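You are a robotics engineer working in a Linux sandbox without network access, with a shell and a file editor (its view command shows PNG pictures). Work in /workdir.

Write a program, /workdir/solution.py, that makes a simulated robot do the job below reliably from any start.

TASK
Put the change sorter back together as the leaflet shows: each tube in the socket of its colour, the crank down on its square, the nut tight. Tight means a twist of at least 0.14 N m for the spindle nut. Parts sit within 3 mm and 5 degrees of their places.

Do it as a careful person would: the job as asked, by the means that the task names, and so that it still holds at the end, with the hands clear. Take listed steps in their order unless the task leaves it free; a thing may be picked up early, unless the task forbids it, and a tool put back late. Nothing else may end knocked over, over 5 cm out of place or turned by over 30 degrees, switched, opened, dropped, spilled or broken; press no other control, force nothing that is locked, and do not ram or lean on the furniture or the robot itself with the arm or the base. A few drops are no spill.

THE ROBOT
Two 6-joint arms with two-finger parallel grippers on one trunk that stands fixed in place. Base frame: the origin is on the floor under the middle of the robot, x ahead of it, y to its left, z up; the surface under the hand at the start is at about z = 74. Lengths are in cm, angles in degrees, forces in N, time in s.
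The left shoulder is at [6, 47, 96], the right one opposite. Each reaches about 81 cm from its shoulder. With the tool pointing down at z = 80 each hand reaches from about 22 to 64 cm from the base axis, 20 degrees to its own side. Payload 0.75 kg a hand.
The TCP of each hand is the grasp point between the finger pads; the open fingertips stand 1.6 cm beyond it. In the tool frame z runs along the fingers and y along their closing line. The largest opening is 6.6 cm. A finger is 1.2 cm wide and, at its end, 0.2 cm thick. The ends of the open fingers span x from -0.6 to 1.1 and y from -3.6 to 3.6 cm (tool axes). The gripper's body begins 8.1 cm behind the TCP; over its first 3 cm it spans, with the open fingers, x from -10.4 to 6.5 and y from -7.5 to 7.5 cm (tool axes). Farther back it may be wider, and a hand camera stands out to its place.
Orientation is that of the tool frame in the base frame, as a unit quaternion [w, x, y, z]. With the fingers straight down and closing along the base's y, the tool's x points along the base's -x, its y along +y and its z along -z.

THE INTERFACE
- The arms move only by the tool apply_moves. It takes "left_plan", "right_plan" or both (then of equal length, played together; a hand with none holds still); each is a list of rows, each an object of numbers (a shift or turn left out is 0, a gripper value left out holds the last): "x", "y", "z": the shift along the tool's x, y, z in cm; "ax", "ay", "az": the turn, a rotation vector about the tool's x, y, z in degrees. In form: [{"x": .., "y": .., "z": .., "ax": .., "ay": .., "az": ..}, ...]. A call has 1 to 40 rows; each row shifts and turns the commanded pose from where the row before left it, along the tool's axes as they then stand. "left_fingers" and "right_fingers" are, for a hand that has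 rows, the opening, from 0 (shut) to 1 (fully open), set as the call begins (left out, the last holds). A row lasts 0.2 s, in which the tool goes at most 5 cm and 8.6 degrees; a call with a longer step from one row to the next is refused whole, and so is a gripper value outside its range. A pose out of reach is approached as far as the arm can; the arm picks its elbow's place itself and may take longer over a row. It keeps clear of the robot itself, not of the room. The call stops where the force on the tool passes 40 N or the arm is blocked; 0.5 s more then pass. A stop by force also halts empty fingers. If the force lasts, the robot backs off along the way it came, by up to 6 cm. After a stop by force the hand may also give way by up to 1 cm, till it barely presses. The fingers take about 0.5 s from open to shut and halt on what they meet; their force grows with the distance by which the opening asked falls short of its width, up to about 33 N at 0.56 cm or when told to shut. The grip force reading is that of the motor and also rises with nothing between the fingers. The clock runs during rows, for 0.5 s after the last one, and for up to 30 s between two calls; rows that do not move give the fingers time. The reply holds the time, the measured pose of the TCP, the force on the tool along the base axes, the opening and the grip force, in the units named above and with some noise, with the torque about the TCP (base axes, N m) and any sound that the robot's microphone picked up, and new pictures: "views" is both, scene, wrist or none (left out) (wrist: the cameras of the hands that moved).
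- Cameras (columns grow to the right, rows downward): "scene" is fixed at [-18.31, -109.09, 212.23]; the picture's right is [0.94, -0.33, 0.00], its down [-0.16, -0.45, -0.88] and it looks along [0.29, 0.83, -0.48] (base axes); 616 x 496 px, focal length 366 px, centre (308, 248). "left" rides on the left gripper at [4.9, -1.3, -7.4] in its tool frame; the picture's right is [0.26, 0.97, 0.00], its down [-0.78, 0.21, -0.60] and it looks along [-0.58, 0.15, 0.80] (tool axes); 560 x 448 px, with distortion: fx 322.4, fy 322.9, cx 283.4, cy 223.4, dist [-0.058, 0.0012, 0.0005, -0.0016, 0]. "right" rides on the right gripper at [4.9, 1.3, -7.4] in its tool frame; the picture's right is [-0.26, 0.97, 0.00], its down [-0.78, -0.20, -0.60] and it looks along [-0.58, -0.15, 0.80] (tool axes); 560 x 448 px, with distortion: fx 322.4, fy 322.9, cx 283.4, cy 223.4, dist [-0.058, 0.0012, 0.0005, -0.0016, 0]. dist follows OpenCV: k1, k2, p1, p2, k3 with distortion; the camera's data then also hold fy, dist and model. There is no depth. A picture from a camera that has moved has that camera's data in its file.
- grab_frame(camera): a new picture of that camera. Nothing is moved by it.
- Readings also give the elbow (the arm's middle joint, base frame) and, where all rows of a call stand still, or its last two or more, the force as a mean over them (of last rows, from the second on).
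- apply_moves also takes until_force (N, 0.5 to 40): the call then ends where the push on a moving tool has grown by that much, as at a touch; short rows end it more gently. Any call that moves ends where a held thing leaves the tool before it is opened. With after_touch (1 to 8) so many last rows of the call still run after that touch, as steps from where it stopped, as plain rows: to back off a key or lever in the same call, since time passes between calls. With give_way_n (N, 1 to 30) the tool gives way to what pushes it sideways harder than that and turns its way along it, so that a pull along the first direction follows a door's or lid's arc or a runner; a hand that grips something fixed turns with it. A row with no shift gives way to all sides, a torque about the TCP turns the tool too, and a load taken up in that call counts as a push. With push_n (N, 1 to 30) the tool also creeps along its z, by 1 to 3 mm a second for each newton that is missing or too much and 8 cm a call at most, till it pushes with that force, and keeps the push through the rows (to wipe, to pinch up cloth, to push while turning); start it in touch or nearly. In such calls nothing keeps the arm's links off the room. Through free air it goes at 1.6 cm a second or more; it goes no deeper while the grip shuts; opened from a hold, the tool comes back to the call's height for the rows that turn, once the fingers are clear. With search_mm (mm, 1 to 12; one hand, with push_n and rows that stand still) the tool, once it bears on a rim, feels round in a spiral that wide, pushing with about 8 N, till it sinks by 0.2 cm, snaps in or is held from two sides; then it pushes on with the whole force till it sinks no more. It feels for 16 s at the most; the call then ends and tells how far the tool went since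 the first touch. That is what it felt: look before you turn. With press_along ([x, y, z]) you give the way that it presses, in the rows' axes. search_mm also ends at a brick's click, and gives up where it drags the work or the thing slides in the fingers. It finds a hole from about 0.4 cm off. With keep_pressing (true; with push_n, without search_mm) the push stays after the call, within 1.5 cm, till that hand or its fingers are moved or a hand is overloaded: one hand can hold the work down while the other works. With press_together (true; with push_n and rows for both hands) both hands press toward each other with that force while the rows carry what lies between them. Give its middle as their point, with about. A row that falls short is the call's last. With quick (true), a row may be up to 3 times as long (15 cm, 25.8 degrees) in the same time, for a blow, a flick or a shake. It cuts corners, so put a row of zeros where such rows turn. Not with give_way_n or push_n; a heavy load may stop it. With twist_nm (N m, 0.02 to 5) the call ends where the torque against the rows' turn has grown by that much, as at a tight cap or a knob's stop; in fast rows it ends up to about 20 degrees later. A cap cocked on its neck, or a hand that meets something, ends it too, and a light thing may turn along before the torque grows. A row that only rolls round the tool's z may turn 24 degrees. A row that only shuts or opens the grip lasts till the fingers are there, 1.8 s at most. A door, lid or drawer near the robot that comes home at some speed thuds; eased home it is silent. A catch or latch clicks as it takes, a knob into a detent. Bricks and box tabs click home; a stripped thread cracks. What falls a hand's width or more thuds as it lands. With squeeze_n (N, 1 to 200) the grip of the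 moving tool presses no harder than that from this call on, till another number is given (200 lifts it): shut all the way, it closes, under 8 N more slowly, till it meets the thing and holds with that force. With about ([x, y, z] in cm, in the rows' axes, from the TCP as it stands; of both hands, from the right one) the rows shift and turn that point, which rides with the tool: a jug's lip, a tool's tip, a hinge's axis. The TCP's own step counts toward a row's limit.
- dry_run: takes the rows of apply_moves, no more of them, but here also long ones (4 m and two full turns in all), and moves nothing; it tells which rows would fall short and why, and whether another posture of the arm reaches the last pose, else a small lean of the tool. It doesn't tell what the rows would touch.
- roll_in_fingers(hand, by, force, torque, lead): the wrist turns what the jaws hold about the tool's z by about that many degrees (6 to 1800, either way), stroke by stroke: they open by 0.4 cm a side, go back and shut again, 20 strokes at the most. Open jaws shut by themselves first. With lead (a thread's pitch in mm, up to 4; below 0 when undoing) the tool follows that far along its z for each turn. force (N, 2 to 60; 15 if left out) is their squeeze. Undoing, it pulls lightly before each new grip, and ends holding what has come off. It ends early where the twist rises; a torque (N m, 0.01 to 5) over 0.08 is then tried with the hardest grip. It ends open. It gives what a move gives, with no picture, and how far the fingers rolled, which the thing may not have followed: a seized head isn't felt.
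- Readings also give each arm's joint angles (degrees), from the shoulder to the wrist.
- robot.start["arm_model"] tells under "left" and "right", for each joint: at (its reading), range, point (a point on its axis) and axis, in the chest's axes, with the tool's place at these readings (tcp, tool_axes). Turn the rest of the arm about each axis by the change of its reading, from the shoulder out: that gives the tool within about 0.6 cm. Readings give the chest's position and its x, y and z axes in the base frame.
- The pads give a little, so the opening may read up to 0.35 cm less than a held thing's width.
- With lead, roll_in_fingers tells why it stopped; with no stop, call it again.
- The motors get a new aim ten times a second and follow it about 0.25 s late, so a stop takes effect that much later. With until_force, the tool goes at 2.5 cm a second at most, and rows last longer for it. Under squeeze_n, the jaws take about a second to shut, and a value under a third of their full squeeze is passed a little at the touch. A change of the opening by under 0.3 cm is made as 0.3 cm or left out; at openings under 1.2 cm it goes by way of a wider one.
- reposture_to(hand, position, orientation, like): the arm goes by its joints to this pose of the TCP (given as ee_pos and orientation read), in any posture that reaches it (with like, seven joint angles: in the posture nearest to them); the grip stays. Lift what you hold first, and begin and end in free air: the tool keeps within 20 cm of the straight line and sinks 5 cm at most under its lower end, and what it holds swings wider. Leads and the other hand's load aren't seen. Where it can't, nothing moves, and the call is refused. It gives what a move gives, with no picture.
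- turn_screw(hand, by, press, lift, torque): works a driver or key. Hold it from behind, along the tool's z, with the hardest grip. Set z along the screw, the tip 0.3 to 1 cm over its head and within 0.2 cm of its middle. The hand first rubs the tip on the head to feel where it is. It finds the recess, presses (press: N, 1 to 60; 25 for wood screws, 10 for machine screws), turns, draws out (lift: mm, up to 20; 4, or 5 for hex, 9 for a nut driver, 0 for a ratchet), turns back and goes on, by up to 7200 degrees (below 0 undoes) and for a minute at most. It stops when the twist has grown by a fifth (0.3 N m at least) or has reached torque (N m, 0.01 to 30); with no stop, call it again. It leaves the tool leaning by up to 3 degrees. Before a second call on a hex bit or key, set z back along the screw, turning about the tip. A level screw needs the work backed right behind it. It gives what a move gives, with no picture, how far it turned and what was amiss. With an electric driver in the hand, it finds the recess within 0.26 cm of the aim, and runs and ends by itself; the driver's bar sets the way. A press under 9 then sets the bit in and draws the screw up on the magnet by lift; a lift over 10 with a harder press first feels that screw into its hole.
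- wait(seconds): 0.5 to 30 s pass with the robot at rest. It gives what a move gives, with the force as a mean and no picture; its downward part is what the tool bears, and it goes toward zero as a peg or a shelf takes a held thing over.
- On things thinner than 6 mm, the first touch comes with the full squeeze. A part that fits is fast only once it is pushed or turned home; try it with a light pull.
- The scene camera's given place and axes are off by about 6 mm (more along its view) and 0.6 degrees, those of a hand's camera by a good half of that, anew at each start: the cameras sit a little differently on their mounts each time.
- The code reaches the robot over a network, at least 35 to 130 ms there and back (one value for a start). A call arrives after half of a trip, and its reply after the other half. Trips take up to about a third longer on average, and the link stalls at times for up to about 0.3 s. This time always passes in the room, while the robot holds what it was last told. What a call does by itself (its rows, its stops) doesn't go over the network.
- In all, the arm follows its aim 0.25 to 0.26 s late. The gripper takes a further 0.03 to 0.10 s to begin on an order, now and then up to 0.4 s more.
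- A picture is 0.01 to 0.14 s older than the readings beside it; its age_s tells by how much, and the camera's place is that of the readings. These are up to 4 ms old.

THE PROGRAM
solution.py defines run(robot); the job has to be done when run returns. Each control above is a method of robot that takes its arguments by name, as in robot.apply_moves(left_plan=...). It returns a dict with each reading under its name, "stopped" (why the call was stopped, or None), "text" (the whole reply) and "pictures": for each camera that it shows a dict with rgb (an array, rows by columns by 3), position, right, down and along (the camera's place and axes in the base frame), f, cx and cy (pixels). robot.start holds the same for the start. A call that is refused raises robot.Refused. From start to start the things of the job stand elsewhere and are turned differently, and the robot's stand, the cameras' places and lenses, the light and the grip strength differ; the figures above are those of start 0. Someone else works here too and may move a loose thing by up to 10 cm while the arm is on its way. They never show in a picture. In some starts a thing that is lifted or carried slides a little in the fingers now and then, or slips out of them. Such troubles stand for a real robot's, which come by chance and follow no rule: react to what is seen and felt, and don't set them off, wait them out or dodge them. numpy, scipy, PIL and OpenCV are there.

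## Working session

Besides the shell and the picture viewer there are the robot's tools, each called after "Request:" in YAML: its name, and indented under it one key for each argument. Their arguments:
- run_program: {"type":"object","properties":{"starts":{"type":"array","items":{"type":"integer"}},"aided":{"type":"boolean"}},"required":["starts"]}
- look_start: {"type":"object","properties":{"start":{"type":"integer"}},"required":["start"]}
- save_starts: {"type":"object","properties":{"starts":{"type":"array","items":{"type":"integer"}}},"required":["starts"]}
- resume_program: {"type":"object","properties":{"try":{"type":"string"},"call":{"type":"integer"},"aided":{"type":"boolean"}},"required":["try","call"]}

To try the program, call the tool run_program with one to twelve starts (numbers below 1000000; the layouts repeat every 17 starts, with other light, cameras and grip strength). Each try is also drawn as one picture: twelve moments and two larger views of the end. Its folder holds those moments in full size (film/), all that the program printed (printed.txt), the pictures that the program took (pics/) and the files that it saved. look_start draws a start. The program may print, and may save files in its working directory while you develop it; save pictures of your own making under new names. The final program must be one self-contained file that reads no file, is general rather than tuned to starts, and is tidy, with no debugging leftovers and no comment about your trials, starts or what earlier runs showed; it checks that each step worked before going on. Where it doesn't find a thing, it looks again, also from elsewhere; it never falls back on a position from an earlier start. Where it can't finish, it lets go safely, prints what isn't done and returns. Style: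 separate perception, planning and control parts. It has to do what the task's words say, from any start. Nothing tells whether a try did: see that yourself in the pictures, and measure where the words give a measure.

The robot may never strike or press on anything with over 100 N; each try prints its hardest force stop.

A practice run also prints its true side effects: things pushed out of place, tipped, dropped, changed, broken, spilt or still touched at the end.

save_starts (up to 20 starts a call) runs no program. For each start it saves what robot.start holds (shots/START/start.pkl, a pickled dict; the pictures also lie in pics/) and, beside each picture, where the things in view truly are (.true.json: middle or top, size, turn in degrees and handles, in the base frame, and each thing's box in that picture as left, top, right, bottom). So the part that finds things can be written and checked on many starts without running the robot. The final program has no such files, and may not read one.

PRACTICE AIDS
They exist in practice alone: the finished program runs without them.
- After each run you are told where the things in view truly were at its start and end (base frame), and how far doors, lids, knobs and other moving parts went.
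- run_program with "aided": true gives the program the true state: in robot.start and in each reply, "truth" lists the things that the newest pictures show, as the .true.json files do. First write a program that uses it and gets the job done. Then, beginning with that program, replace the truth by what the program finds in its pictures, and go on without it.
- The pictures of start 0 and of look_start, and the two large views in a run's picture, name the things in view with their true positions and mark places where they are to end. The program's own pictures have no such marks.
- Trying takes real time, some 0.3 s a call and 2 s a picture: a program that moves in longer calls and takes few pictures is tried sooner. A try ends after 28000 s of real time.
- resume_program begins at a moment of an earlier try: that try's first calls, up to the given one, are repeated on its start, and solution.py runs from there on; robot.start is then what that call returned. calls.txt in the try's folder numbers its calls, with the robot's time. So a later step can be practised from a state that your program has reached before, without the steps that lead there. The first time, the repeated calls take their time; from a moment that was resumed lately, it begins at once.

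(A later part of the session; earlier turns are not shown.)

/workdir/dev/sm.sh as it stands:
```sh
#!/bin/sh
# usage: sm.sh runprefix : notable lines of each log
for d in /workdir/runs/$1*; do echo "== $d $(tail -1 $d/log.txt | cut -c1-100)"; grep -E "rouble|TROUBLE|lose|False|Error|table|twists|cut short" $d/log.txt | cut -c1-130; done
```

```bash
cd /workdir; sh dev/sm.sh 038 | cut -c1-150
```

```text
== /workdir/runs/038_start324 727 1716 UNDONE []
 61  162 pick dime tube left 2.59 lean 10 tip 0 table
 70  206 station dime tube table left 0.54 0.00
101  273 pick nickel tube left 3.37 lean 10 tip 0 table
111  315 station nickel tube table left 0.55 0.00
139  384 landed nickel tube 0 [-0.15 -0.03 1.09 | -0.1 1.5 0.0] 0.06 False
145  393 landed nickel tube 1 [-0.07 -0.10 1.03 | -0.3 0.2 0.4] 0.00 False
151  402 landed nickel tube 2 [-0.19 0.12 1.13 | 0.2 1.2 -0.6] 0.10 False
161  417 pick penny tube left 4.68 lean 10 tip 0 table
170  461 station penny tube table left 0.65 0.00
242  620 pick rail left 2.41 lean 0 tip 0 table
251  640 station rail table left 0.65 0.00
285  718 pick bowl right 3.38 lean 10 tip 0 table
295  747 station bowl table right 0.59 0.00
324  814 trouble in seat the bowl jams
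325  817 trouble the bowl jams
416 1042 landed nut 0 [0.06 0.13 0.30 | 0.1 3.0 -0.2] -0.13 False
422 1051 landed nut 1 [-0.02 0.14 0.28 | -0.2 2.6 -0.7] -0.15 False
428 1060 landed nut 2 [-0.15 -0.11 0.37 | -0.1 -0.4 0.6] -0.06 False
434 1069 landed nut 3 [0.18 0.07 0.37 | -0.4 -0.1 -0.9] -0.06 False
439 1077 landed nut 4 [-0.35 0.07 0.35 | -0.3 0.2 -0.7] -0.08 False
444 1084 landed nut 5 [0.14 -0.04 0.33 | -0.3 0.2 -0.0] -0.10 False
450 1093 landed nut 6 [-0.01 0.24 0.30 | -0.1 2.8 -0.1] -0.13 False
455 1101 landed nut 7 [0.13 0.10 0.35 | -0.0 0.2 1.0] -0.08 False
457 1104 trouble in seat the nut does not go in
458 1106 trouble the nut does not go in
469 1135 landed nut 0 [0.01 0.17 0.36 | 0.3 0.3 -0.3] -0.07 False
475 1144 landed nut 1 [-0.08 0.18 0.37 | 0.2 0.1 0.6] -0.06 False
481 1153 landed nut 2 [0.19 -0.11 0.38 | 0.3 -0.1 -0.4] -0.05 False
648 1576 strokes False -0.01 []
655 1585 twists [0.07 0.07 0.04 0.02 0.03 0.04 0.06] 0.00
665 1600 twists [0.06 0.08 0.03 0.02 0.   0.1  0.05] 0.04
674 1619 strokes False -0.06 [0.1]
682 1630 twists [ 0.02  0.03  0.01 -0.05 -0.02  0.04  0.05] 0.04
691 1649 strokes False -0.11 [0.1  0.05]
699 1659 twists [0.04 0.09 0.05 0.01 0.   0.06 0.16] 0.04
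708 1678 strokes False -0.13 [0.1  0.05 0.16]
710 1682 twists [0.31] 0.04
713 1685 strokes False -0.13 [0.1  0.05 0.16 0.31]
715 1688 twists [0.25] 0.04
718 1692 strokes False -0.14 [0.1  0.05 0.16 0.31 0.25]
== /workdir/runs/038_start325 505 1159 UNDONE []
125  293 landed shield 0 [-0.12 0.11 7.53 | 0.3 0.2 0.0] -0.24 False
131  302 landed shield 1 [-0.01 0.23 7.78 | 0.5 0.0 1.1] 0.01 False
137  311 landed shield 2 [0.03 -0.03 7.75 | -0.2 0.1 0.1] -0.02 False
143  320 landed shield 3 [0.04 0.20 7.77 | 0.4 -0.0 -0.3] -0.00 False
149  329 landed shield 4 [-0.16 -0.06 7.67 | -0.3 0.3 0.1] -0.10 False
154  337 landed shield 5 [-0.18 0.39 7.76 | 0.0 0.1 -0.6] -0.01 False
160  346 landed shield 6 [-0.13 0.13 7.77 | 0.3 0.0 -0.1] -0.00 False
166  354 landed shield 7 [0.03 0.09 7.69 | 0.1 0.8 -0.5] -0.08 False
168  357 trouble in seat the shield does not go in
169  359 trouble the shield does not go in
178  373 landed shield 0 [-0.06 0.27 7.78 | 0.3 0.1 0.1] 0.01 False
183  380 landed shield 1 [-0.14 -0.09 7.75 | -0.1 0.1 0.1] -0.02 False
189  389 landed shield 2 [0.04 0.32 7.78 | 0.2 0.0 -0.9] 0.01 False
195  398 landed shield 3 [-0.16 -0.02 7.68 | 0.1 0.3 0.7] -0.09 False
201  407 landed shield 4 [0.05 -0.02 7.44 | 0.1 -0.5 -0.7] -0.33 False
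207  416 landed shield 5 [0.23 0.01 7.75 | 0.0 -0.1 1.2] -0.02 False
213  425 landed shield 6 [0.33 0.13 7.78 | 0.0 0.0 -0.5] 0.01 False
218  432 landed shield 7 [0.09 0.32 7.89 | 0.3 0.2 -0.1] 0.12 False
220  435 trouble in seat the shield does not go in
221  437 trouble the shield does not go in
230  451 landed shield 0 [-0.04 0.14 7.78 | 0.3 0.1 -0.0] 0.01 False
339  677 landed crank 0 [-0.10 0.11 0.79 | -0.2 0.6 -0.0] -0.01 False
448 1027 stroke False
454 1037 trouble the base is not where it was
456 1039 lose base
473 1098 strokes False 0.02 []
480 1107 twists [0.08 0.06 0.04 0.05 0.06 0.05 0.04] 0.00
486 1117 twists [0.17 0.21 0.24] 0.05
489 1121 strokes False 0.02 [0.24]
493 1126 twists [0.1  0.04 0.28] 0.05
496 1130 strokes False 0.03 [0.24 0.28]
== /workdir/runs/038_start326 457 1174 UNDONE []
234  549 landed crank 0 [-0.05 -0.24 0.84 | -0.3 -0.1 -0.2] 0.04 False
239  557 landed crank 1 [0.04 -0.11 0.86 | -0.0 -0.2 0.0] 0.06 False
249  573 pick nut right 16.11 lean 0 tip 0 table
258  617 station nut table right 0.34 0.00
286  704 landed nut 0 [0.09 -0.06 0.42 | -0.3 -0.4 0.1] -0.01 False
291  712 landed nut 1 [-0.00 -0.06 0.42 | -0.2 -0.5 -0.2] -0.01 False
297  721 landed nut 2 [0.07 -0.05 0.42 | -0.2 -0.1 -0.8] -0.01 False
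427 1118 strokes False 0.01 []
434 1127 twists [0.01 0.06 0.05 0.06 0.04 0.02 0.01] 0.00
439 1136 twists [0.25] 0.04
442 1140 strokes False 0.01 [0.25]
445 1145 twists [0.26] 0.04
448 1148 strokes False 0.01 [0.25 0.26]
== /workdir/runs/038_start327 429 1098 UNDONE []
191  433 lose crank
196  451 found crank table [ 31.35 -25.16  -0.05] z [ 0. -0.  1.] yaw -116.80 1.35
396 1033 strokes False 0.01 []
403 1042 twists [0.04 0.1  0.08 0.06 0.08 0.02 0.03] 0.00
409 1052 twists [-0.01  0.26] 0.06
412 1056 strokes False 0.00 [0.26]
417 1064 twists [0.15 0.18 0.3 ] 0.06
420 1068 strokes False -0.00 [0.26 0.3 ]
== /workdir/runs/038_start328 552 1318 UNDONE []
155  359 landed rail 0 [-0.09 -0.11 1.10 | 0.4 0.1 -0.2] -0.16 False
160  366 landed rail 1 [-0.21 -0.08 1.19 | 0.3 0.1 0.5] -0.07 False
166  374 landed rail 2 [-0.07 0.12 0.69 | -0.0 3.8 -1.2] -0.57 False
176  390 pick bowl right 1.82 lean 0 tip 0 table
186  422 station bowl table right 0.32 0.00
219  490 trouble in seat the bowl jams
220  493 trouble the bowl jams
236  523 trouble in seat the bowl jams
237  526 trouble the bowl jams
251  547 trouble in seat the bowl jams
252  550 trouble the bowl jams
269  576 landed bowl 0 [0.16 0.05 0.71 | 2.0 1.1 -0.8] 0.02 False
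274  584 landed bowl 1 [0.10 0.06 0.73 | 2.8 0.7 0.1] 0.04 False
280  592 landed bowl 2 [0.11 0.02 0.52 | 2.0 0.9 -0.3] -0.17 False
285  599 landed bowl 3 [0.16 0.04 0.48 | 2.4 0.7 -0.1] -0.21 False
342  712 landed crank 0 [0.04 0.14 0.85 | 0.2 0.5 -0.2] 0.05 False
521 1256 strokes False 0.03 []
528 1265 twists [0.06 0.06 0.03 0.06 0.06 0.03 0.02] 0.00
534 1274 twists [0.17 0.26] 0.06
537 1278 strokes False 0.00 [0.26]
540 1283 twists [0.25] 0.06
543 1287 strokes False 0.00 [0.26 0.25]
== /workdir/runs/038_start329 643 1462 UNDONE []
 80  204 landed nickel tube 0 [-0.23 0.14 1.08 | 0.3 1.6 0.0] 0.05 False
 85  212 landed nickel tube 1 [-0.24 0.23 1.09 | 0.5 0.9 -0.4] 0.06 False
220  491 released disc True [-0.53 -0.11 0.32 | 0.7 -1.2 1.3] False
261  607 landed nut 0 [0.23 0.13 0.45 | 0.2 -0.3 -0.3] 0.02 False
606 1396 strokes False 0.01 []
612 1403 twists [0.03 0.05 0.02 0.04 0.05 0.05 0.   0.  ] 0.00
621 1417 twists [ 0.12  0.07 -0.02  0.09  0.16  0.27  0.    0.  ] 0.04
624 1422 strokes False 0.00 [0.27]
631 1431 twists [0.07 0.1  0.12 0.1  0.07 0.24 0.   0.  ] 0.04
634 1437 strokes False -0.01 [0.27 0.24]
== /workdir/runs/038_start330 474 1227 UNDONE []
104  257 landed penny tube 0 [0.12 0.06 0.80 | 0.3 0.3 -0.1] -0.23 False
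157  367 landed rail 0 [-0.01 -0.08 0.99 | 0.1 0.7 -0.2] -0.27 False
163  376 landed rail 1 [0.16 0.18 1.27 | 0.8 0.7 -0.8] 0.01 False
192  441 landed bowl 0 [-0.16 -0.07 7.24 | 1.7 -0.3 1.0] -0.01 False
434 1148 strokes False 0.02 []
441 1157 twists [0.08 0.08 0.07 0.05 0.06 0.04 0.01] 0.00
451 1172 twists [ 0.2   0.17  0.04  0.18  0.16  0.08 -0.02] 0.06
454 1178 strokes False 0.02 [0.2]
456 1181 twists [0.24] 0.06
459 1185 strokes False 0.02 [0.2  0.24]
461 1188 twists [0.26] 0.06
464 1192 strokes False 0.02 [0.2  0.24 0.26]
== /workdir/runs/038_start331 594 1352 UNDONE []
143  309 trouble the right arm was stopped (stopped in row 6 (right hand): the held thing left the tool; the commanded pose is now
145  310 lose rail
152  332 found rail table [37.22  0.95  0.02] z [0.01 0.   1.  ] yaw -67.16 1.50
249  545 landed crank 0 [0.10 -0.04 0.83 | 0.2 0.5 0.0] 0.03 False
255  554 landed crank 1 [0.01 -0.19 0.84 | -0.0 0.3 -0.0] 0.04 False
261  563 landed crank 2 [0.03 -0.08 0.85 | 0.1 0.5 -1.1] 0.05 False
267  572 landed crank 3 [0.14 -0.03 0.85 | -0.1 -0.4 0.0] 0.05 False
273  581 landed crank 4 [-0.01 -0.21 0.84 | 0.3 0.3 -2.0] 0.04 False
279  590 landed crank 5 [-0.07 -0.31 0.84 | 0.3 0.1 3.8] 0.04 False
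285  599 landed crank 6 [-0.00 0.21 0.85 | 0.1 0.3 -0.0] 0.05 False
291  608 landed crank 7 [0.19 -0.50 0.83 | 0.1 0.3 -0.5] 0.03 False
293  611 trouble in seat the crank does not go in
294  613 trouble the crank does not go in
304  629 landed crank 0 [-0.05 -0.11 0.83 | 0.1 0.5 0.3] 0.03 False
310  638 landed crank 1 [0.03 -0.05 0.83 | 0.1 0.1 0.4] 0.03 False
316  647 landed crank 2 [-0.02 -0.06 0.82 | 0.2 0.2 -0.7] 0.02 False
321  655 landed crank 3 [0.04 0.00 0.71 | -0.2 -0.0 0.4] -0.09 False
326  663 landed crank 4 [-0.07 -0.15 0.82 | 0.1 0.2 0.1] 0.02 False
331  671 landed crank 5 [-0.03 -0.26 0.83 | 0.0 0.4 0.2] 0.03 False
397  858 stroke False
561 1292 strokes False 0.01 []
568 1301 twists [0.08 0.07 0.08 0.04 0.01 0.05 0.  ] 0.00
574 1311 twists [0.07 0.1  0.26] 0.05
577 1315 strokes False 0.01 [0.26]
582 1322 twists [0.11 0.1  0.19 0.27] 0.05
585 1327 strokes False 0.00 [0.26 0.27]
== /workdir/runs/038_start332 857 1898 UNDONE ['nut']
154  384 landed rail 0 [-0.00 0.07 1.15 | 0.4 -0.4 0.2] -0.11 False
184  449 trouble in seat the bowl jams
185  451 trouble the bowl jams
195  466 landed bowl 0 [-0.04 0.26 7.17 | 0.5 4.3 -1.7] -0.08 False
241  557 trouble the crank is not where it was
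243  559 lose crank
250  586 found crank table [ 33.58 -30.28   0.01] z [ 0. -0.  1.] yaw -90.74 1.90
283  692 trouble the right arm was stopped (stopped in row 7 (right hand): the held thing left the tool; the commanded pose is now
285  694 lose nut
292  717 found nut table [ 46.04 -34.18  -0.15] z [ 0.   -0.02  1.  ] yaw -98.74 1.55
315  802 trouble in seat the thread has not caught
316  804 trouble the thread has not caught
331  839 trouble in seat the thread has not caught
332  841 trouble the thread has not caught
348  878 trouble in seat the thread has not caught
349  880 trouble the thread has not caught
363  912 trouble in seat the thread has not caught
364  914 trouble the thread has not caught
378  944 trouble in seat the thread has not caught
379  946 trouble the thread has not caught
389  967 landed nut 0 [-0.08 0.05 0.22 | -0.1 -1.1 0.1] -0.21 False
400  986 trouble in seat the thread has not caught
401  988 trouble the thread has not caught
416 1019 trouble in seat the thread has not caught
417 1021 trouble the thread has not caught
432 1051 trouble in seat the thread has not caught
433 1053 trouble the thread has not caught
448 1084 trouble in seat the thread has not caught
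449 1086 trouble the thread has not caught
458 1104 trouble in seat the right arm was stopped (stopped in row 7 (right hand): the held thing left the tool; the commanded pos
473 1156 strokes False -0.26 []
480 1165 twists [0.1  0.07 0.09 0.05 0.01 0.05 0.05] 0.00
490 1180 twists [ 0.07  0.1   0.04  0.02 -0.01 -0.04  0.01] 0.05
499 1202 strokes False -0.27 [0.1]
507 1213 twists [ 0.11  0.02  0.02  0.04  0.01 -0.03  0.02] 0.05
515 1234 strokes False -0.27 [0.1  0.11]
523 1244 twists [ 0.04  0.06  0.02 -0.02  0.01  0.05 -0.03] 0.05
531 1264 strokes False -0.27 [0.1  0.11 0.06]
539 1276 twists [ 0.05  0.01  0.05  0.02  0.04 -0.04 -0.01] 0.05
547 1296 strokes False -0.28 [0.1  0.11 0.06 0.05]
555 1307 twists [ 0.06  0.03  0.05  0.04  0.01 -0.02 -0.01] 0.05
563 1328 strokes False -0.27 [0.1  0.11 0.06 0.05 0.06]
571 1339 twists [ 0.07  0.06  0.02  0.04  0.01 -0.06 -0.01] 0.05
579 1359 strokes False -0.26 [0.10 0.11 0.06 | 2.9 3.4 4.0]
587 1370 twists [ 0.05  0.02  0.06  0.06 -0.01 -0.03  0.01] 0.05
591 1378 trouble the nut is not tight
603 1408 strokes False -0.27 []
610 1417 twists [0.08 0.07 0.05 0.06 0.03 0.03 0.01] 0.00
620 1432 twists [ 0.04  0.12  0.07  0.03 -0.01 -0.03 -0.01] 0.05
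628 1453 strokes False -0.26 [0.12]
636 1464 twists [ 0.04  0.04  0.06  0.06  0.   -0.03 -0.02] 0.05
644 1484 strokes False -0.25 [0.12 0.06]
652 1495 twists [ 0.06  0.05  0.06  0.02  0.01 -0.05 -0.03] 0.05
660 1516 strokes False -0.25 [0.12 0.06 0.06]
668 1527 twists [ 0.06  0.04  0.05  0.03 -0.03 -0.05 -0.02] 0.05
676 1548 strokes False -0.24 [0.12 0.06 0.06 0.06]
685 1560 twists [ 0.05  0.06  0.05  0.04 -0.02  0.03 -0.05] 0.05
693 1580 strokes False -0.24 [0.12 0.06 0.06 0.06 0.06]
701 1591 twists [ 0.04  0.05  0.03  0.03  0.03 -0.01 -0.03] 0.05
709 1611 strokes False -0.24 [0.12 0.06 0.06 | 3.4 3.4 2.9]
717 1622 twists [ 0.1   0.09  0.05 -0.04  0.01 -0.04 -0.04] 0.05
721 1630 trouble the nut is not tight
733 1661 strokes False -0.27 []
740 1670 twists [0.08 0.05 0.09 0.03 0.03 0.04 0.03] 0.00
750 1685 twists [0.07 0.05 0.07 0.07 0.06 0.   0.01] 0.04
758 1706 strokes False -0.23 [0.07]
766 1717 twists [ 0.07  0.1   0.06  0.03 -0.02  0.01 -0.02] 0.04
774 1737 strokes False -0.25 [0.07 0.1 ]
782 1748 twists [ 0.07  0.05  0.05  0.03  0.02 -0.04 -0.02] 0.04
790 1769 strokes False -0.22 [0.07 0.1  0.07]
799 1781 twists [ 0.08  0.07  0.06  0.02  0.02 -0.01  0.03] 0.04
807 1802 strokes False -0.22 [0.07 0.1  0.07 0.08]
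815 1812 twists [ 0.07  0.09  0.09  0.03 -0.02 -0.02 -0.01] 0.04
823 1832 strokes False -0.23 [0.07 0.1  0.07 0.08 0.09]
831 1843 twists [0.09 0.   0.06 0.01 0.01 0.01 0.02] 0.04
839 1863 strokes False -0.23 [0.07 0.10 0.07 | 4.6 5.2 5.2]
847 1874 twists [ 0.08  0.06  0.09  0.05  0.03 -0.03 -0.02] 0.04
851 1883 trouble the nut is not tight
== /workdir/runs/038_start333 515 1206 UNDONE []
210  483 landed disc 0 [0.02 -0.09 6.75 | 0.3 0.0 0.1] -0.07 False
240  542 landed crank 0 [-0.06 0.09 0.88 | -0.0 0.2 -0.2] 0.08 False
246  552 landed crank 1 [-0.21 0.13 0.88 | 0.2 0.4 -0.5] 0.08 False
251  559 landed crank 2 [0.05 0.20 0.87 | 0.2 0.3 0.2] 0.07 False
257  568 landed crank 3 [-0.09 0.15 0.87 | 0.5 0.2 0.1] 0.07 False
263  577 landed crank 4 [0.33 0.10 0.84 | 0.1 -0.0 0.7] 0.04 False
268  585 landed crank 5 [-0.10 0.06 0.87 | 0.3 0.1 -1.7] 0.07 False
273  593 landed crank 6 [-0.05 0.08 0.88 | 0.2 0.1 1.7] 0.08 False
279  602 landed crank 7 [0.17 -0.08 0.87 | 0.1 0.4 -1.0] 0.07 False
281  604 trouble in seat the crank does not go in
282  606 trouble the crank does not go in
292  625 landed crank 0 [-0.08 0.01 0.87 | -0.0 0.4 -0.2] 0.07 False
481 1145 strokes False 0.02 []
488 1154 twists [0.06 0.05 0.05 0.08 0.03 0.01 0.04] 0.00
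498 1168 twists [0.14 0.19 0.2  0.17 0.09 0.05 0.25] 0.05
501 1174 strokes False 0.01 [0.25]
503 1178 twists [0.24] 0.05
506 1181 strokes False 0.01 [0.25 0.24]
== /workdir/runs/038_start335 500 1269 UNDONE []
154  339 pick bowl right 2.21 lean 10 tip 0 table
164  368 station bowl table right 0.65 0.00
191  429 landed bowl 0 [0.01 -0.16 7.27 | -4.7 -1.2 0.0] 0.02 False
197  438 landed bowl 1 [0.02 -0.24 7.26 | -4.1 -1.0 -0.3] 0.01 False
211  459 landed bowl 0 [-0.05 0.01 0.70 | 2.9 0.4 2.0] 0.01 False
217  468 landed bowl 1 [-0.03 0.07 0.50 | 0.8 -0.8 0.6] -0.19 False
227  484 pick disc right 2.49 lean 10 tip 0 table
237  527 station disc table right 0.88 0.00
292  651 landed crank 0 [0.01 -0.14 0.87 | -0.0 0.1 0.3] 0.07 False
297  659 landed crank 1 [-0.06 -0.10 0.91 | 0.1 -0.0 0.7] 0.11 False
325  750 landed nut 0 [0.03 0.14 0.48 | 0.0 0.1 -0.3] 0.05 False
470 1207 strokes False 0.05 []
477 1216 twists [0.08 0.02 0.   0.08 0.07 0.05 0.05] 0.00
483 1227 twists [ 0.21 -0.03  0.27] 0.05
486 1231 strokes False 0.04 [0.27]
488 1235 twists [0.24] 0.05
491 1238 strokes False 0.04 [0.27 0.24]
== /workdir/runs/038_start337 525 1233 UNDONE []
236  529 landed crank 0 [-0.08 0.18 0.83 | 0.1 0.5 -0.4] 0.03 False
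241  537 landed crank 1 [-0.04 0.13 0.83 | 0.0 0.3 -0.2] 0.03 False
247  547 landed crank 2 [-0.13 0.25 0.83 | 0.1 0.7 -1.0] 0.03 False
253  557 landed crank 3 [0.01 0.09 0.84 | 0.2 0.6 0.3] 0.04 False
259  566 landed crank 4 [-0.11 0.21 0.83 | -0.1 0.5 -0.6] 0.03 False
265  576 landed crank 5 [0.18 0.22 0.83 | 0.1 1.3 0.9] 0.03 False
271  586 landed crank 6 [-0.20 0.11 0.82 | 0.2 0.2 -2.0] 0.02 False
303  682 trouble in seat the right arm was stopped (stopped in row 5 (right hand): the held thing left the tool; the commanded pos
490 1161 strokes False 0.02 []
497 1170 twists [0.08 0.05 0.04 0.04 0.02 0.07 0.04] 0.00
507 1186 twists [0.12 0.19 0.19 0.18 0.12 0.04 0.3 ] 0.04
510 1192 strokes False 0.02 [0.3]
513 1197 twists [0.23] 0.04
516 1201 strokes False 0.02 [0.3  0.23]
```

```bash
cd /workdir; sed -n '/done crank/,$p' runs/038_start332/log.txt | head -90 | cut -c1-170; ls runs/038_start332; cat runs/038_start332/printed.txt | head
```

```text
273  645 CHECKPOINT done crank
273  645 pick nut right 18.47 lean 50 tip 0 base
281  689 grip nut 2.69 2.80 [0.01 0.00 0.03 | -0.0 0.1 0.0]
283  692 trouble the right arm was stopped (stopped in row 7 (right hand): the held thing left the tool; the commanded pose is now the measured one)
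285  694 lose nut
292  717 found nut table [ 46.04 -34.18  -0.15] z [ 0.   -0.02  1.  ] yaw -98.74 1.55
292  717 pick nut right 18.44 lean 50 tip 0 base
299  758 grip nut 2.69 2.80 [-0.04 0.00 0.02 | 0.0 -0.1 -0.0]
301  760 station nut base right 16.11 85
307  785 CHECKPOINT hover nut
308  787 aimed nut [-0.05 0.05 0.82 | -0.2 0.3 0.2]
310  790 landed nut 0 [-0.03 0.00 -0.34 | -0.1 0.6 0.1] -0.77 True
311  792 home nut [-0.01 0.01 -0.78 | -0.1 0.4 -0.0]
315  802 pulled [0.04 -0.15 0.72 | 0.3 -0.6 -85.2]
315  802 trouble in seat the thread has not caught
316  804 trouble the thread has not caught
318  806 station nut base right 16.14 85
322  821 CHECKPOINT hover nut
324  824 aimed nut [-0.02 0.08 1.07 | -0.1 -0.0 0.2]
326  828 landed nut 0 [-0.04 0.02 -0.69 | 0.4 0.5 -0.1] -1.12 True
327  830 home nut [0.01 0.02 -0.98 | 0.2 0.1 -0.1]
331  839 pulled [0.06 -0.02 0.23 | 0.5 0.1 -84.8]
331  839 trouble in seat the thread has not caught
332  841 trouble the thread has not caught
334  843 station nut base right 16.85 75
339  861 CHECKPOINT hover nut
341  864 aimed nut [0.08 0.01 0.87 | -0.0 -0.1 -0.1]
343  867 landed nut 0 [-0.03 0.02 -0.41 | 0.2 0.3 -0.1] -0.84 True
344  869 home nut [-0.02 0.02 -0.87 | 0.0 0.2 -0.1]
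348  878 pulled [0.00 -0.12 0.92 | 0.0 -1.3 -75.2]
348  878 trouble in seat the thread has not caught
349  880 trouble the thread has not caught
351  882 station nut base right 17.60 75
355  896 CHECKPOINT hover nut
356  898 aimed nut [-0.06 -0.04 1.05 | -0.3 0.1 0.1]
358  901 landed nut 0 [-0.05 0.00 -0.44 | 0.1 -0.0 -0.0] -0.87 True
359  903 home nut [-0.02 0.03 -0.61 | 0.0 0.2 -0.0]
363  912 pulled [0.04 0.05 0.87 | 0.5 -0.8 -75.1]
363  912 trouble in seat the thread has not caught
364  914 trouble the thread has not caught
366  916 station nut base right 18.31 70
370  928 CHECKPOINT hover nut
371  930 aimed nut [0.13 0.02 0.96 | -0.3 -0.2 0.0]
373  934 landed nut 0 [-0.06 0.00 -0.44 | 0.2 -0.3 -0.2] -0.87 True
374  936 home nut [-0.07 0.04 -0.62 | -0.1 0.1 -0.2]
378  944 pulled [0.03 -0.12 1.17 | 0.3 -1.2 -70.2]
378  944 trouble in seat the thread has not caught
379  946 trouble the thread has not caught
381  948 station nut base right 18.98 70
385  960 CHECKPOINT hover nut
387  963 aimed nut [0.03 -0.05 1.32 | -0.5 -0.1 0.1]
389  967 landed nut 0 [-0.08 0.05 0.22 | -0.1 -1.1 0.1] -0.21 False
393  972 aimed nut [0.01 -0.01 1.00 | -0.1 -0.1 0.2]
395  976 landed nut 1 [-0.06 0.04 -0.37 | -0.0 0.1 0.2] -0.80 True
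396  978 home nut [-0.06 0.02 -0.34 | 0.0 0.2 -0.1]
400  986 pulled [0.06 0.09 1.05 | 0.5 -1.1 -70.1]
400  986 trouble in seat the thread has not caught
401  988 trouble the thread has not caught
403  990 station nut base right 20.37 60
407 1002 CHECKPOINT hover nut
409 1005 aimed nut [0.03 -0.01 0.73 | 0.0 -0.0 -0.1]
411 1008 landed nut 0 [-0.03 0.04 -0.40 | 0.2 -1.3 0.2] -0.83 True
412 1011 home nut [-0.04 0.05 -0.63 | -0.0 0.2 -0.0]
416 1019 pulled [0.04 -0.15 1.05 | 0.3 -1.2 -60.2]
416 1019 trouble in seat the thread has not caught
417 1021 trouble the thread has not caught
419 1022 station nut base right 21.73 60
423 1034 CHECKPOINT hover nut
425 1038 aimed nut [-0.12 -0.10 0.98 | -0.2 0.0 -0.1]
427 1041 landed nut 0 [-0.08 0.03 -0.74 | 0.1 0.1 -0.1] -1.17 True
428 1043 home nut [-0.07 0.01 -1.04 | 0.2 0.2 -0.1]
432 1051 pulled [0.06 -0.03 0.93 | 0.2 -0.9 -60.3]
432 1051 trouble in seat the thread has not caught
433 1053 trouble the thread has not caught
435 1055 station nut base right 24.24 60
439 1067 CHECKPOINT hover nut
441 1070 aimed nut [0.09 -0.15 0.60 | -0.2 -0.2 -0.3]
443 1074 landed nut 0 [-0.06 0.04 -0.94 | 0.3 0.7 -0.1] -1.37 True
444 1076 home nut [-0.03 0.03 -1.09 | 0.1 -0.0 0.1]
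448 1084 pulled [0.23 -0.21 1.01 | 1.0 0.1 -59.9]
448 1084 trouble in seat the thread has not caught
449 1086 trouble the thread has not caught
451 1088 station nut base right 22.77 60
455 1099 CHECKPOINT hover nut
456 1101 aimed nut [0.02 -0.06 0.91 | -0.2 -0.1 -0.0]
458 1104 trouble in seat the right arm was stopped (stopped in row 7 (right hand): the held thing left the tool; the commanded pose is now the measured one)
461 1109 released nut True [0.01 -0.02 -1.03 | -0.5 -1.2 0.0] True
461 1109 station nut base left 12.92 100
472 1154 stroke True
473 1156 strokes False -0.26 []
calls.txt
cp_100.pkl
cp_108.pkl
cp_124.pkl
cp_136.pkl
cp_151.pkl
cp_164.pkl
cp_17.pkl
cp_179.pkl
cp_191.pkl
cp_213.pkl
cp_227.pkl
cp_239.pkl
cp_265.pkl
cp_273.pkl
cp_307.pkl
cp_32.pkl
cp_322.pkl
cp_339.pkl
cp_355.pkl
cp_370.pkl
cp_385.pkl
cp_40.pkl
cp_407.pkl
cp_423.pkl
cp_439.pkl
cp_455.pkl
cp_55.pkl
cp_63.pkl
cp_78.pkl
cp_85.pkl
film
film.png
log.txt
looks.txt
pics
printed.txt
rec.pkl
solution.py
Stopped: the nut could not be fitted.
```

```bash
cd /workdir; sed -n '/done crank/,$p' runs/038_start324/log.txt | head -110 | cut -c1-170
```

```text
397  962 CHECKPOINT done crank
397  962 pick nut left 20.20 lean 55 tip 0 base
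405 1011 grip nut 2.70 2.80 [0.11 -0.00 -0.02 | 0.0 0.1 0.0]
407 1013 station nut base left 23.43 50
413 1037 CHECKPOINT hover nut
414 1039 aimed nut [0.08 0.07 0.93 | -0.0 -0.2 0.0]
416 1042 landed nut 0 [0.06 0.13 0.30 | 0.1 3.0 -0.2] -0.13 False
420 1048 aimed nut [0.05 0.20 1.14 | -0.1 0.1 -0.5]
422 1051 landed nut 1 [-0.02 0.14 0.28 | -0.2 2.6 -0.7] -0.15 False
426 1057 aimed nut [-0.06 -0.15 1.04 | -0.3 0.3 0.3]
428 1060 landed nut 2 [-0.15 -0.11 0.37 | -0.1 -0.4 0.6] -0.06 False
432 1066 aimed nut [0.13 0.01 0.90 | 0.1 0.1 -0.7]
434 1069 landed nut 3 [0.18 0.07 0.37 | -0.4 -0.1 -0.9] -0.06 False
437 1074 aimed nut [-0.19 0.09 0.88 | -0.1 -0.1 -0.9]
439 1077 landed nut 4 [-0.35 0.07 0.35 | -0.3 0.2 -0.7] -0.08 False
442 1081 aimed nut [0.22 -0.12 0.93 | -0.0 -0.0 0.1]
444 1084 landed nut 5 [0.14 -0.04 0.33 | -0.3 0.2 -0.0] -0.10 False
448 1090 aimed nut [0.06 0.25 0.67 | 0.2 -0.3 0.2]
450 1093 landed nut 6 [-0.01 0.24 0.30 | -0.1 2.8 -0.1] -0.13 False
453 1098 aimed nut [0.14 0.08 0.91 | -0.1 0.2 0.9]
455 1101 landed nut 7 [0.13 0.10 0.35 | -0.0 0.2 1.0] -0.08 False
457 1104 trouble in seat the nut does not go in
458 1106 trouble the nut does not go in
460 1107 station nut base left 14.88 75
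466 1130 CHECKPOINT hover nut
467 1132 aimed nut [0.05 0.04 0.91 | 0.1 -0.2 -0.0]
469 1135 landed nut 0 [0.01 0.17 0.36 | 0.3 0.3 -0.3] -0.07 False
473 1141 aimed nut [0.08 0.11 0.75 | 0.0 -0.4 0.5]
475 1144 landed nut 1 [-0.08 0.18 0.37 | 0.2 0.1 0.6] -0.06 False
479 1150 aimed nut [0.15 0.01 0.91 | 0.0 -0.0 -0.7]
481 1153 landed nut 2 [0.19 -0.11 0.38 | 0.3 -0.1 -0.4] -0.05 False
484 1158 aimed nut [0.08 -0.06 0.98 | 0.1 0.0 0.3]
486 1161 landed nut 3 [0.05 0.04 -0.09 | 0.2 -0.1 0.2] -0.52 True
487 1163 home nut [0.03 0.04 -0.11 | -0.2 0.1 -0.1]
491 1171 pulled [0.03 -0.05 -0.11 | -0.5 -0.3 -75.2]
495 1178 released nut True [-0.04 0.01 -0.13 | -0.1 -0.5 -0.0] True
495 1178 station nut base left 15.24 75
505 1208 stroke True
511 1222 stroke True
516 1236 stroke True
521 1248 stroke True
525 1260 stroke True
526 1261 strokes True 0.55 []
530 1273 stroke True
535 1286 stroke True
540 1299 stroke True
545 1312 stroke True
550 1325 stroke True
551 1326 strokes True 0.44 []
556 1339 stroke True
561 1352 stroke True
565 1363 stroke True
570 1376 stroke True
574 1387 stroke True
575 1388 strokes True 0.33 []
579 1400 stroke True
584 1413 stroke True
588 1424 stroke True
594 1438 stroke True
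599 1451 stroke True
600 1452 strokes True 0.21 []
605 1465 stroke True
610 1478 stroke True
614 1489 stroke True
620 1503 stroke True
624 1515 stroke True
625 1515 strokes True 0.10 []
629 1527 stroke True
634 1540 stroke True
638 1552 stroke True
643 1564 stroke True
647 1576 stroke True
648 1576 strokes False -0.01 []
655 1585 twists [0.07 0.07 0.04 0.02 0.03 0.04 0.06] 0.00
658 1592 centre -0.03
665 1600 twists [0.06 0.08 0.03 0.02 0.   0.1  0.05] 0.04
668 1606 strokes True -0.03 [0.1]
673 1618 stroke True
674 1619 strokes False -0.06 [0.1]
675 1621 centre -0.02
682 1630 twists [ 0.02  0.03  0.01 -0.05 -0.02  0.04  0.05] 0.04
685 1635 strokes True -0.10 [0.1  0.05]
690 1648 stroke True
691 1649 strokes False -0.11 [0.1  0.05]
692 1651 centre 0.03
699 1659 twists [0.04 0.09 0.05 0.01 0.   0.06 0.16] 0.04
702 1665 strokes True -0.13 [0.1  0.05 0.16]
707 1678 stroke True
708 1678 strokes False -0.13 [0.1  0.05 0.16]
709 1680 centre -0.03
710 1682 twists [0.31] 0.04
713 1685 strokes False -0.13 [0.1  0.05 0.16 0.31]
714 1687 centre 0.00
715 1688 twists [0.25] 0.04
718 1692 strokes False -0.14 [0.1  0.05 0.16 0.31 0.25]
719 1695 CHECKPOINT done nut
727 1716 UNDONE []
```

```bash
cd /workdir; cat dev/v2.py; grep -E "^ *(27[3-9]|28[0-9]|29[0-9]|30[0-9]) " runs/038_start332/looks.txt | cut -c1-200; cat dev/v3.py
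```

```text
from lib import *
# usage: v2.py run n1 n2 ... : pictures of the looks at these calls, with the world overlaid
run=sys.argv[1];ims=[];lab=[]
for n in sys.argv[2:]:
    raw=n.endswith('r');n=int(n.rstrip('r'))
    j,p=load_job(run,n)
    for pic in p: ims.append(overlay(pic,[],1.4) if raw else overlay_world(j.world,pic,1.4));lab.append('%d %s'%(n,pic.hand))
montage(ims,2,labels=lab)
273 l:base 0.31/0.54/0.77 l:bowl 0.75/0.71/0.93 l:disc 0.31/0.52/0.86 l:rail 0.29/0.63/0.95 l:penn 0.25/0.66/0.63 l:nut 0.48/0.79/1.00 l:cran 0.90/0.60/1.00 r:bowl 0.83/0.80/0.84 r:disc 0.59/0.54/0.60
275 r:nut 1.00/0.76/1.00
277 r:nut 1.00/0.78/1.00
290 r:base 0.42/0.43/0.82 r:penn 0.12/0.59/0.00! r:shie 0.27/0.76/1.00
292 
294 r:nut 1.00/0.76/1.00
296 r:nut 1.00/0.70/1.00
301 r:nut 0.85/0.66/0.82
305 l:base 0.48/0.60/0.92 l:bowl 0.83/0.82/0.88 l:disc 0.39/0.53/0.57 l:rail 0.31/0.63/0.88 l:dime 0.32/0.91/0.54 l:nut 0.78/0.68/0.91 l:cran 0.92/0.72/1.00 r:bowl 0.21/0.70/0.94 r:disc 0.18/0.72/0.93
307 l:base 0.47/0.60/0.91 l:bowl 0.80/0.78/0.82 l:disc 0.39/0.54/0.58 l:rail 0.30/0.63/1.00 l:dime 0.32/0.92/0.63 l:nut 0.80/0.60/0.90 l:cran 0.81/0.72/1.00 r:bowl 0.25/0.69/0.67 r:disc 0.25/0.65/0.97
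from lib import *
# usage: v3.py run call hand x0 y0 x1 y1 scale [gamma] ... crops of raw pictures
a=sys.argv[1:];ims=[]
while a:
    run,n,h,x0,y0,x1,y1,s=a[:8];a=a[8:]
    R=[x for x in records(run) if x[0] not in('note',)];off=0
    j,p=load_job(run,int(n));pic=[q for q in p if q.hand[0]==h][0]
    im=(np.clip(pic.image*.6,0,1)**.6*255).astype(np.uint8)[int(y0):int(y1),int(x0):int(x1)];ims.append(cv2.resize(im,None,fx=float(s),fy=float(s),interpolation=cv2.INTER_CUBIC))
montage(ims,len(ims))
```

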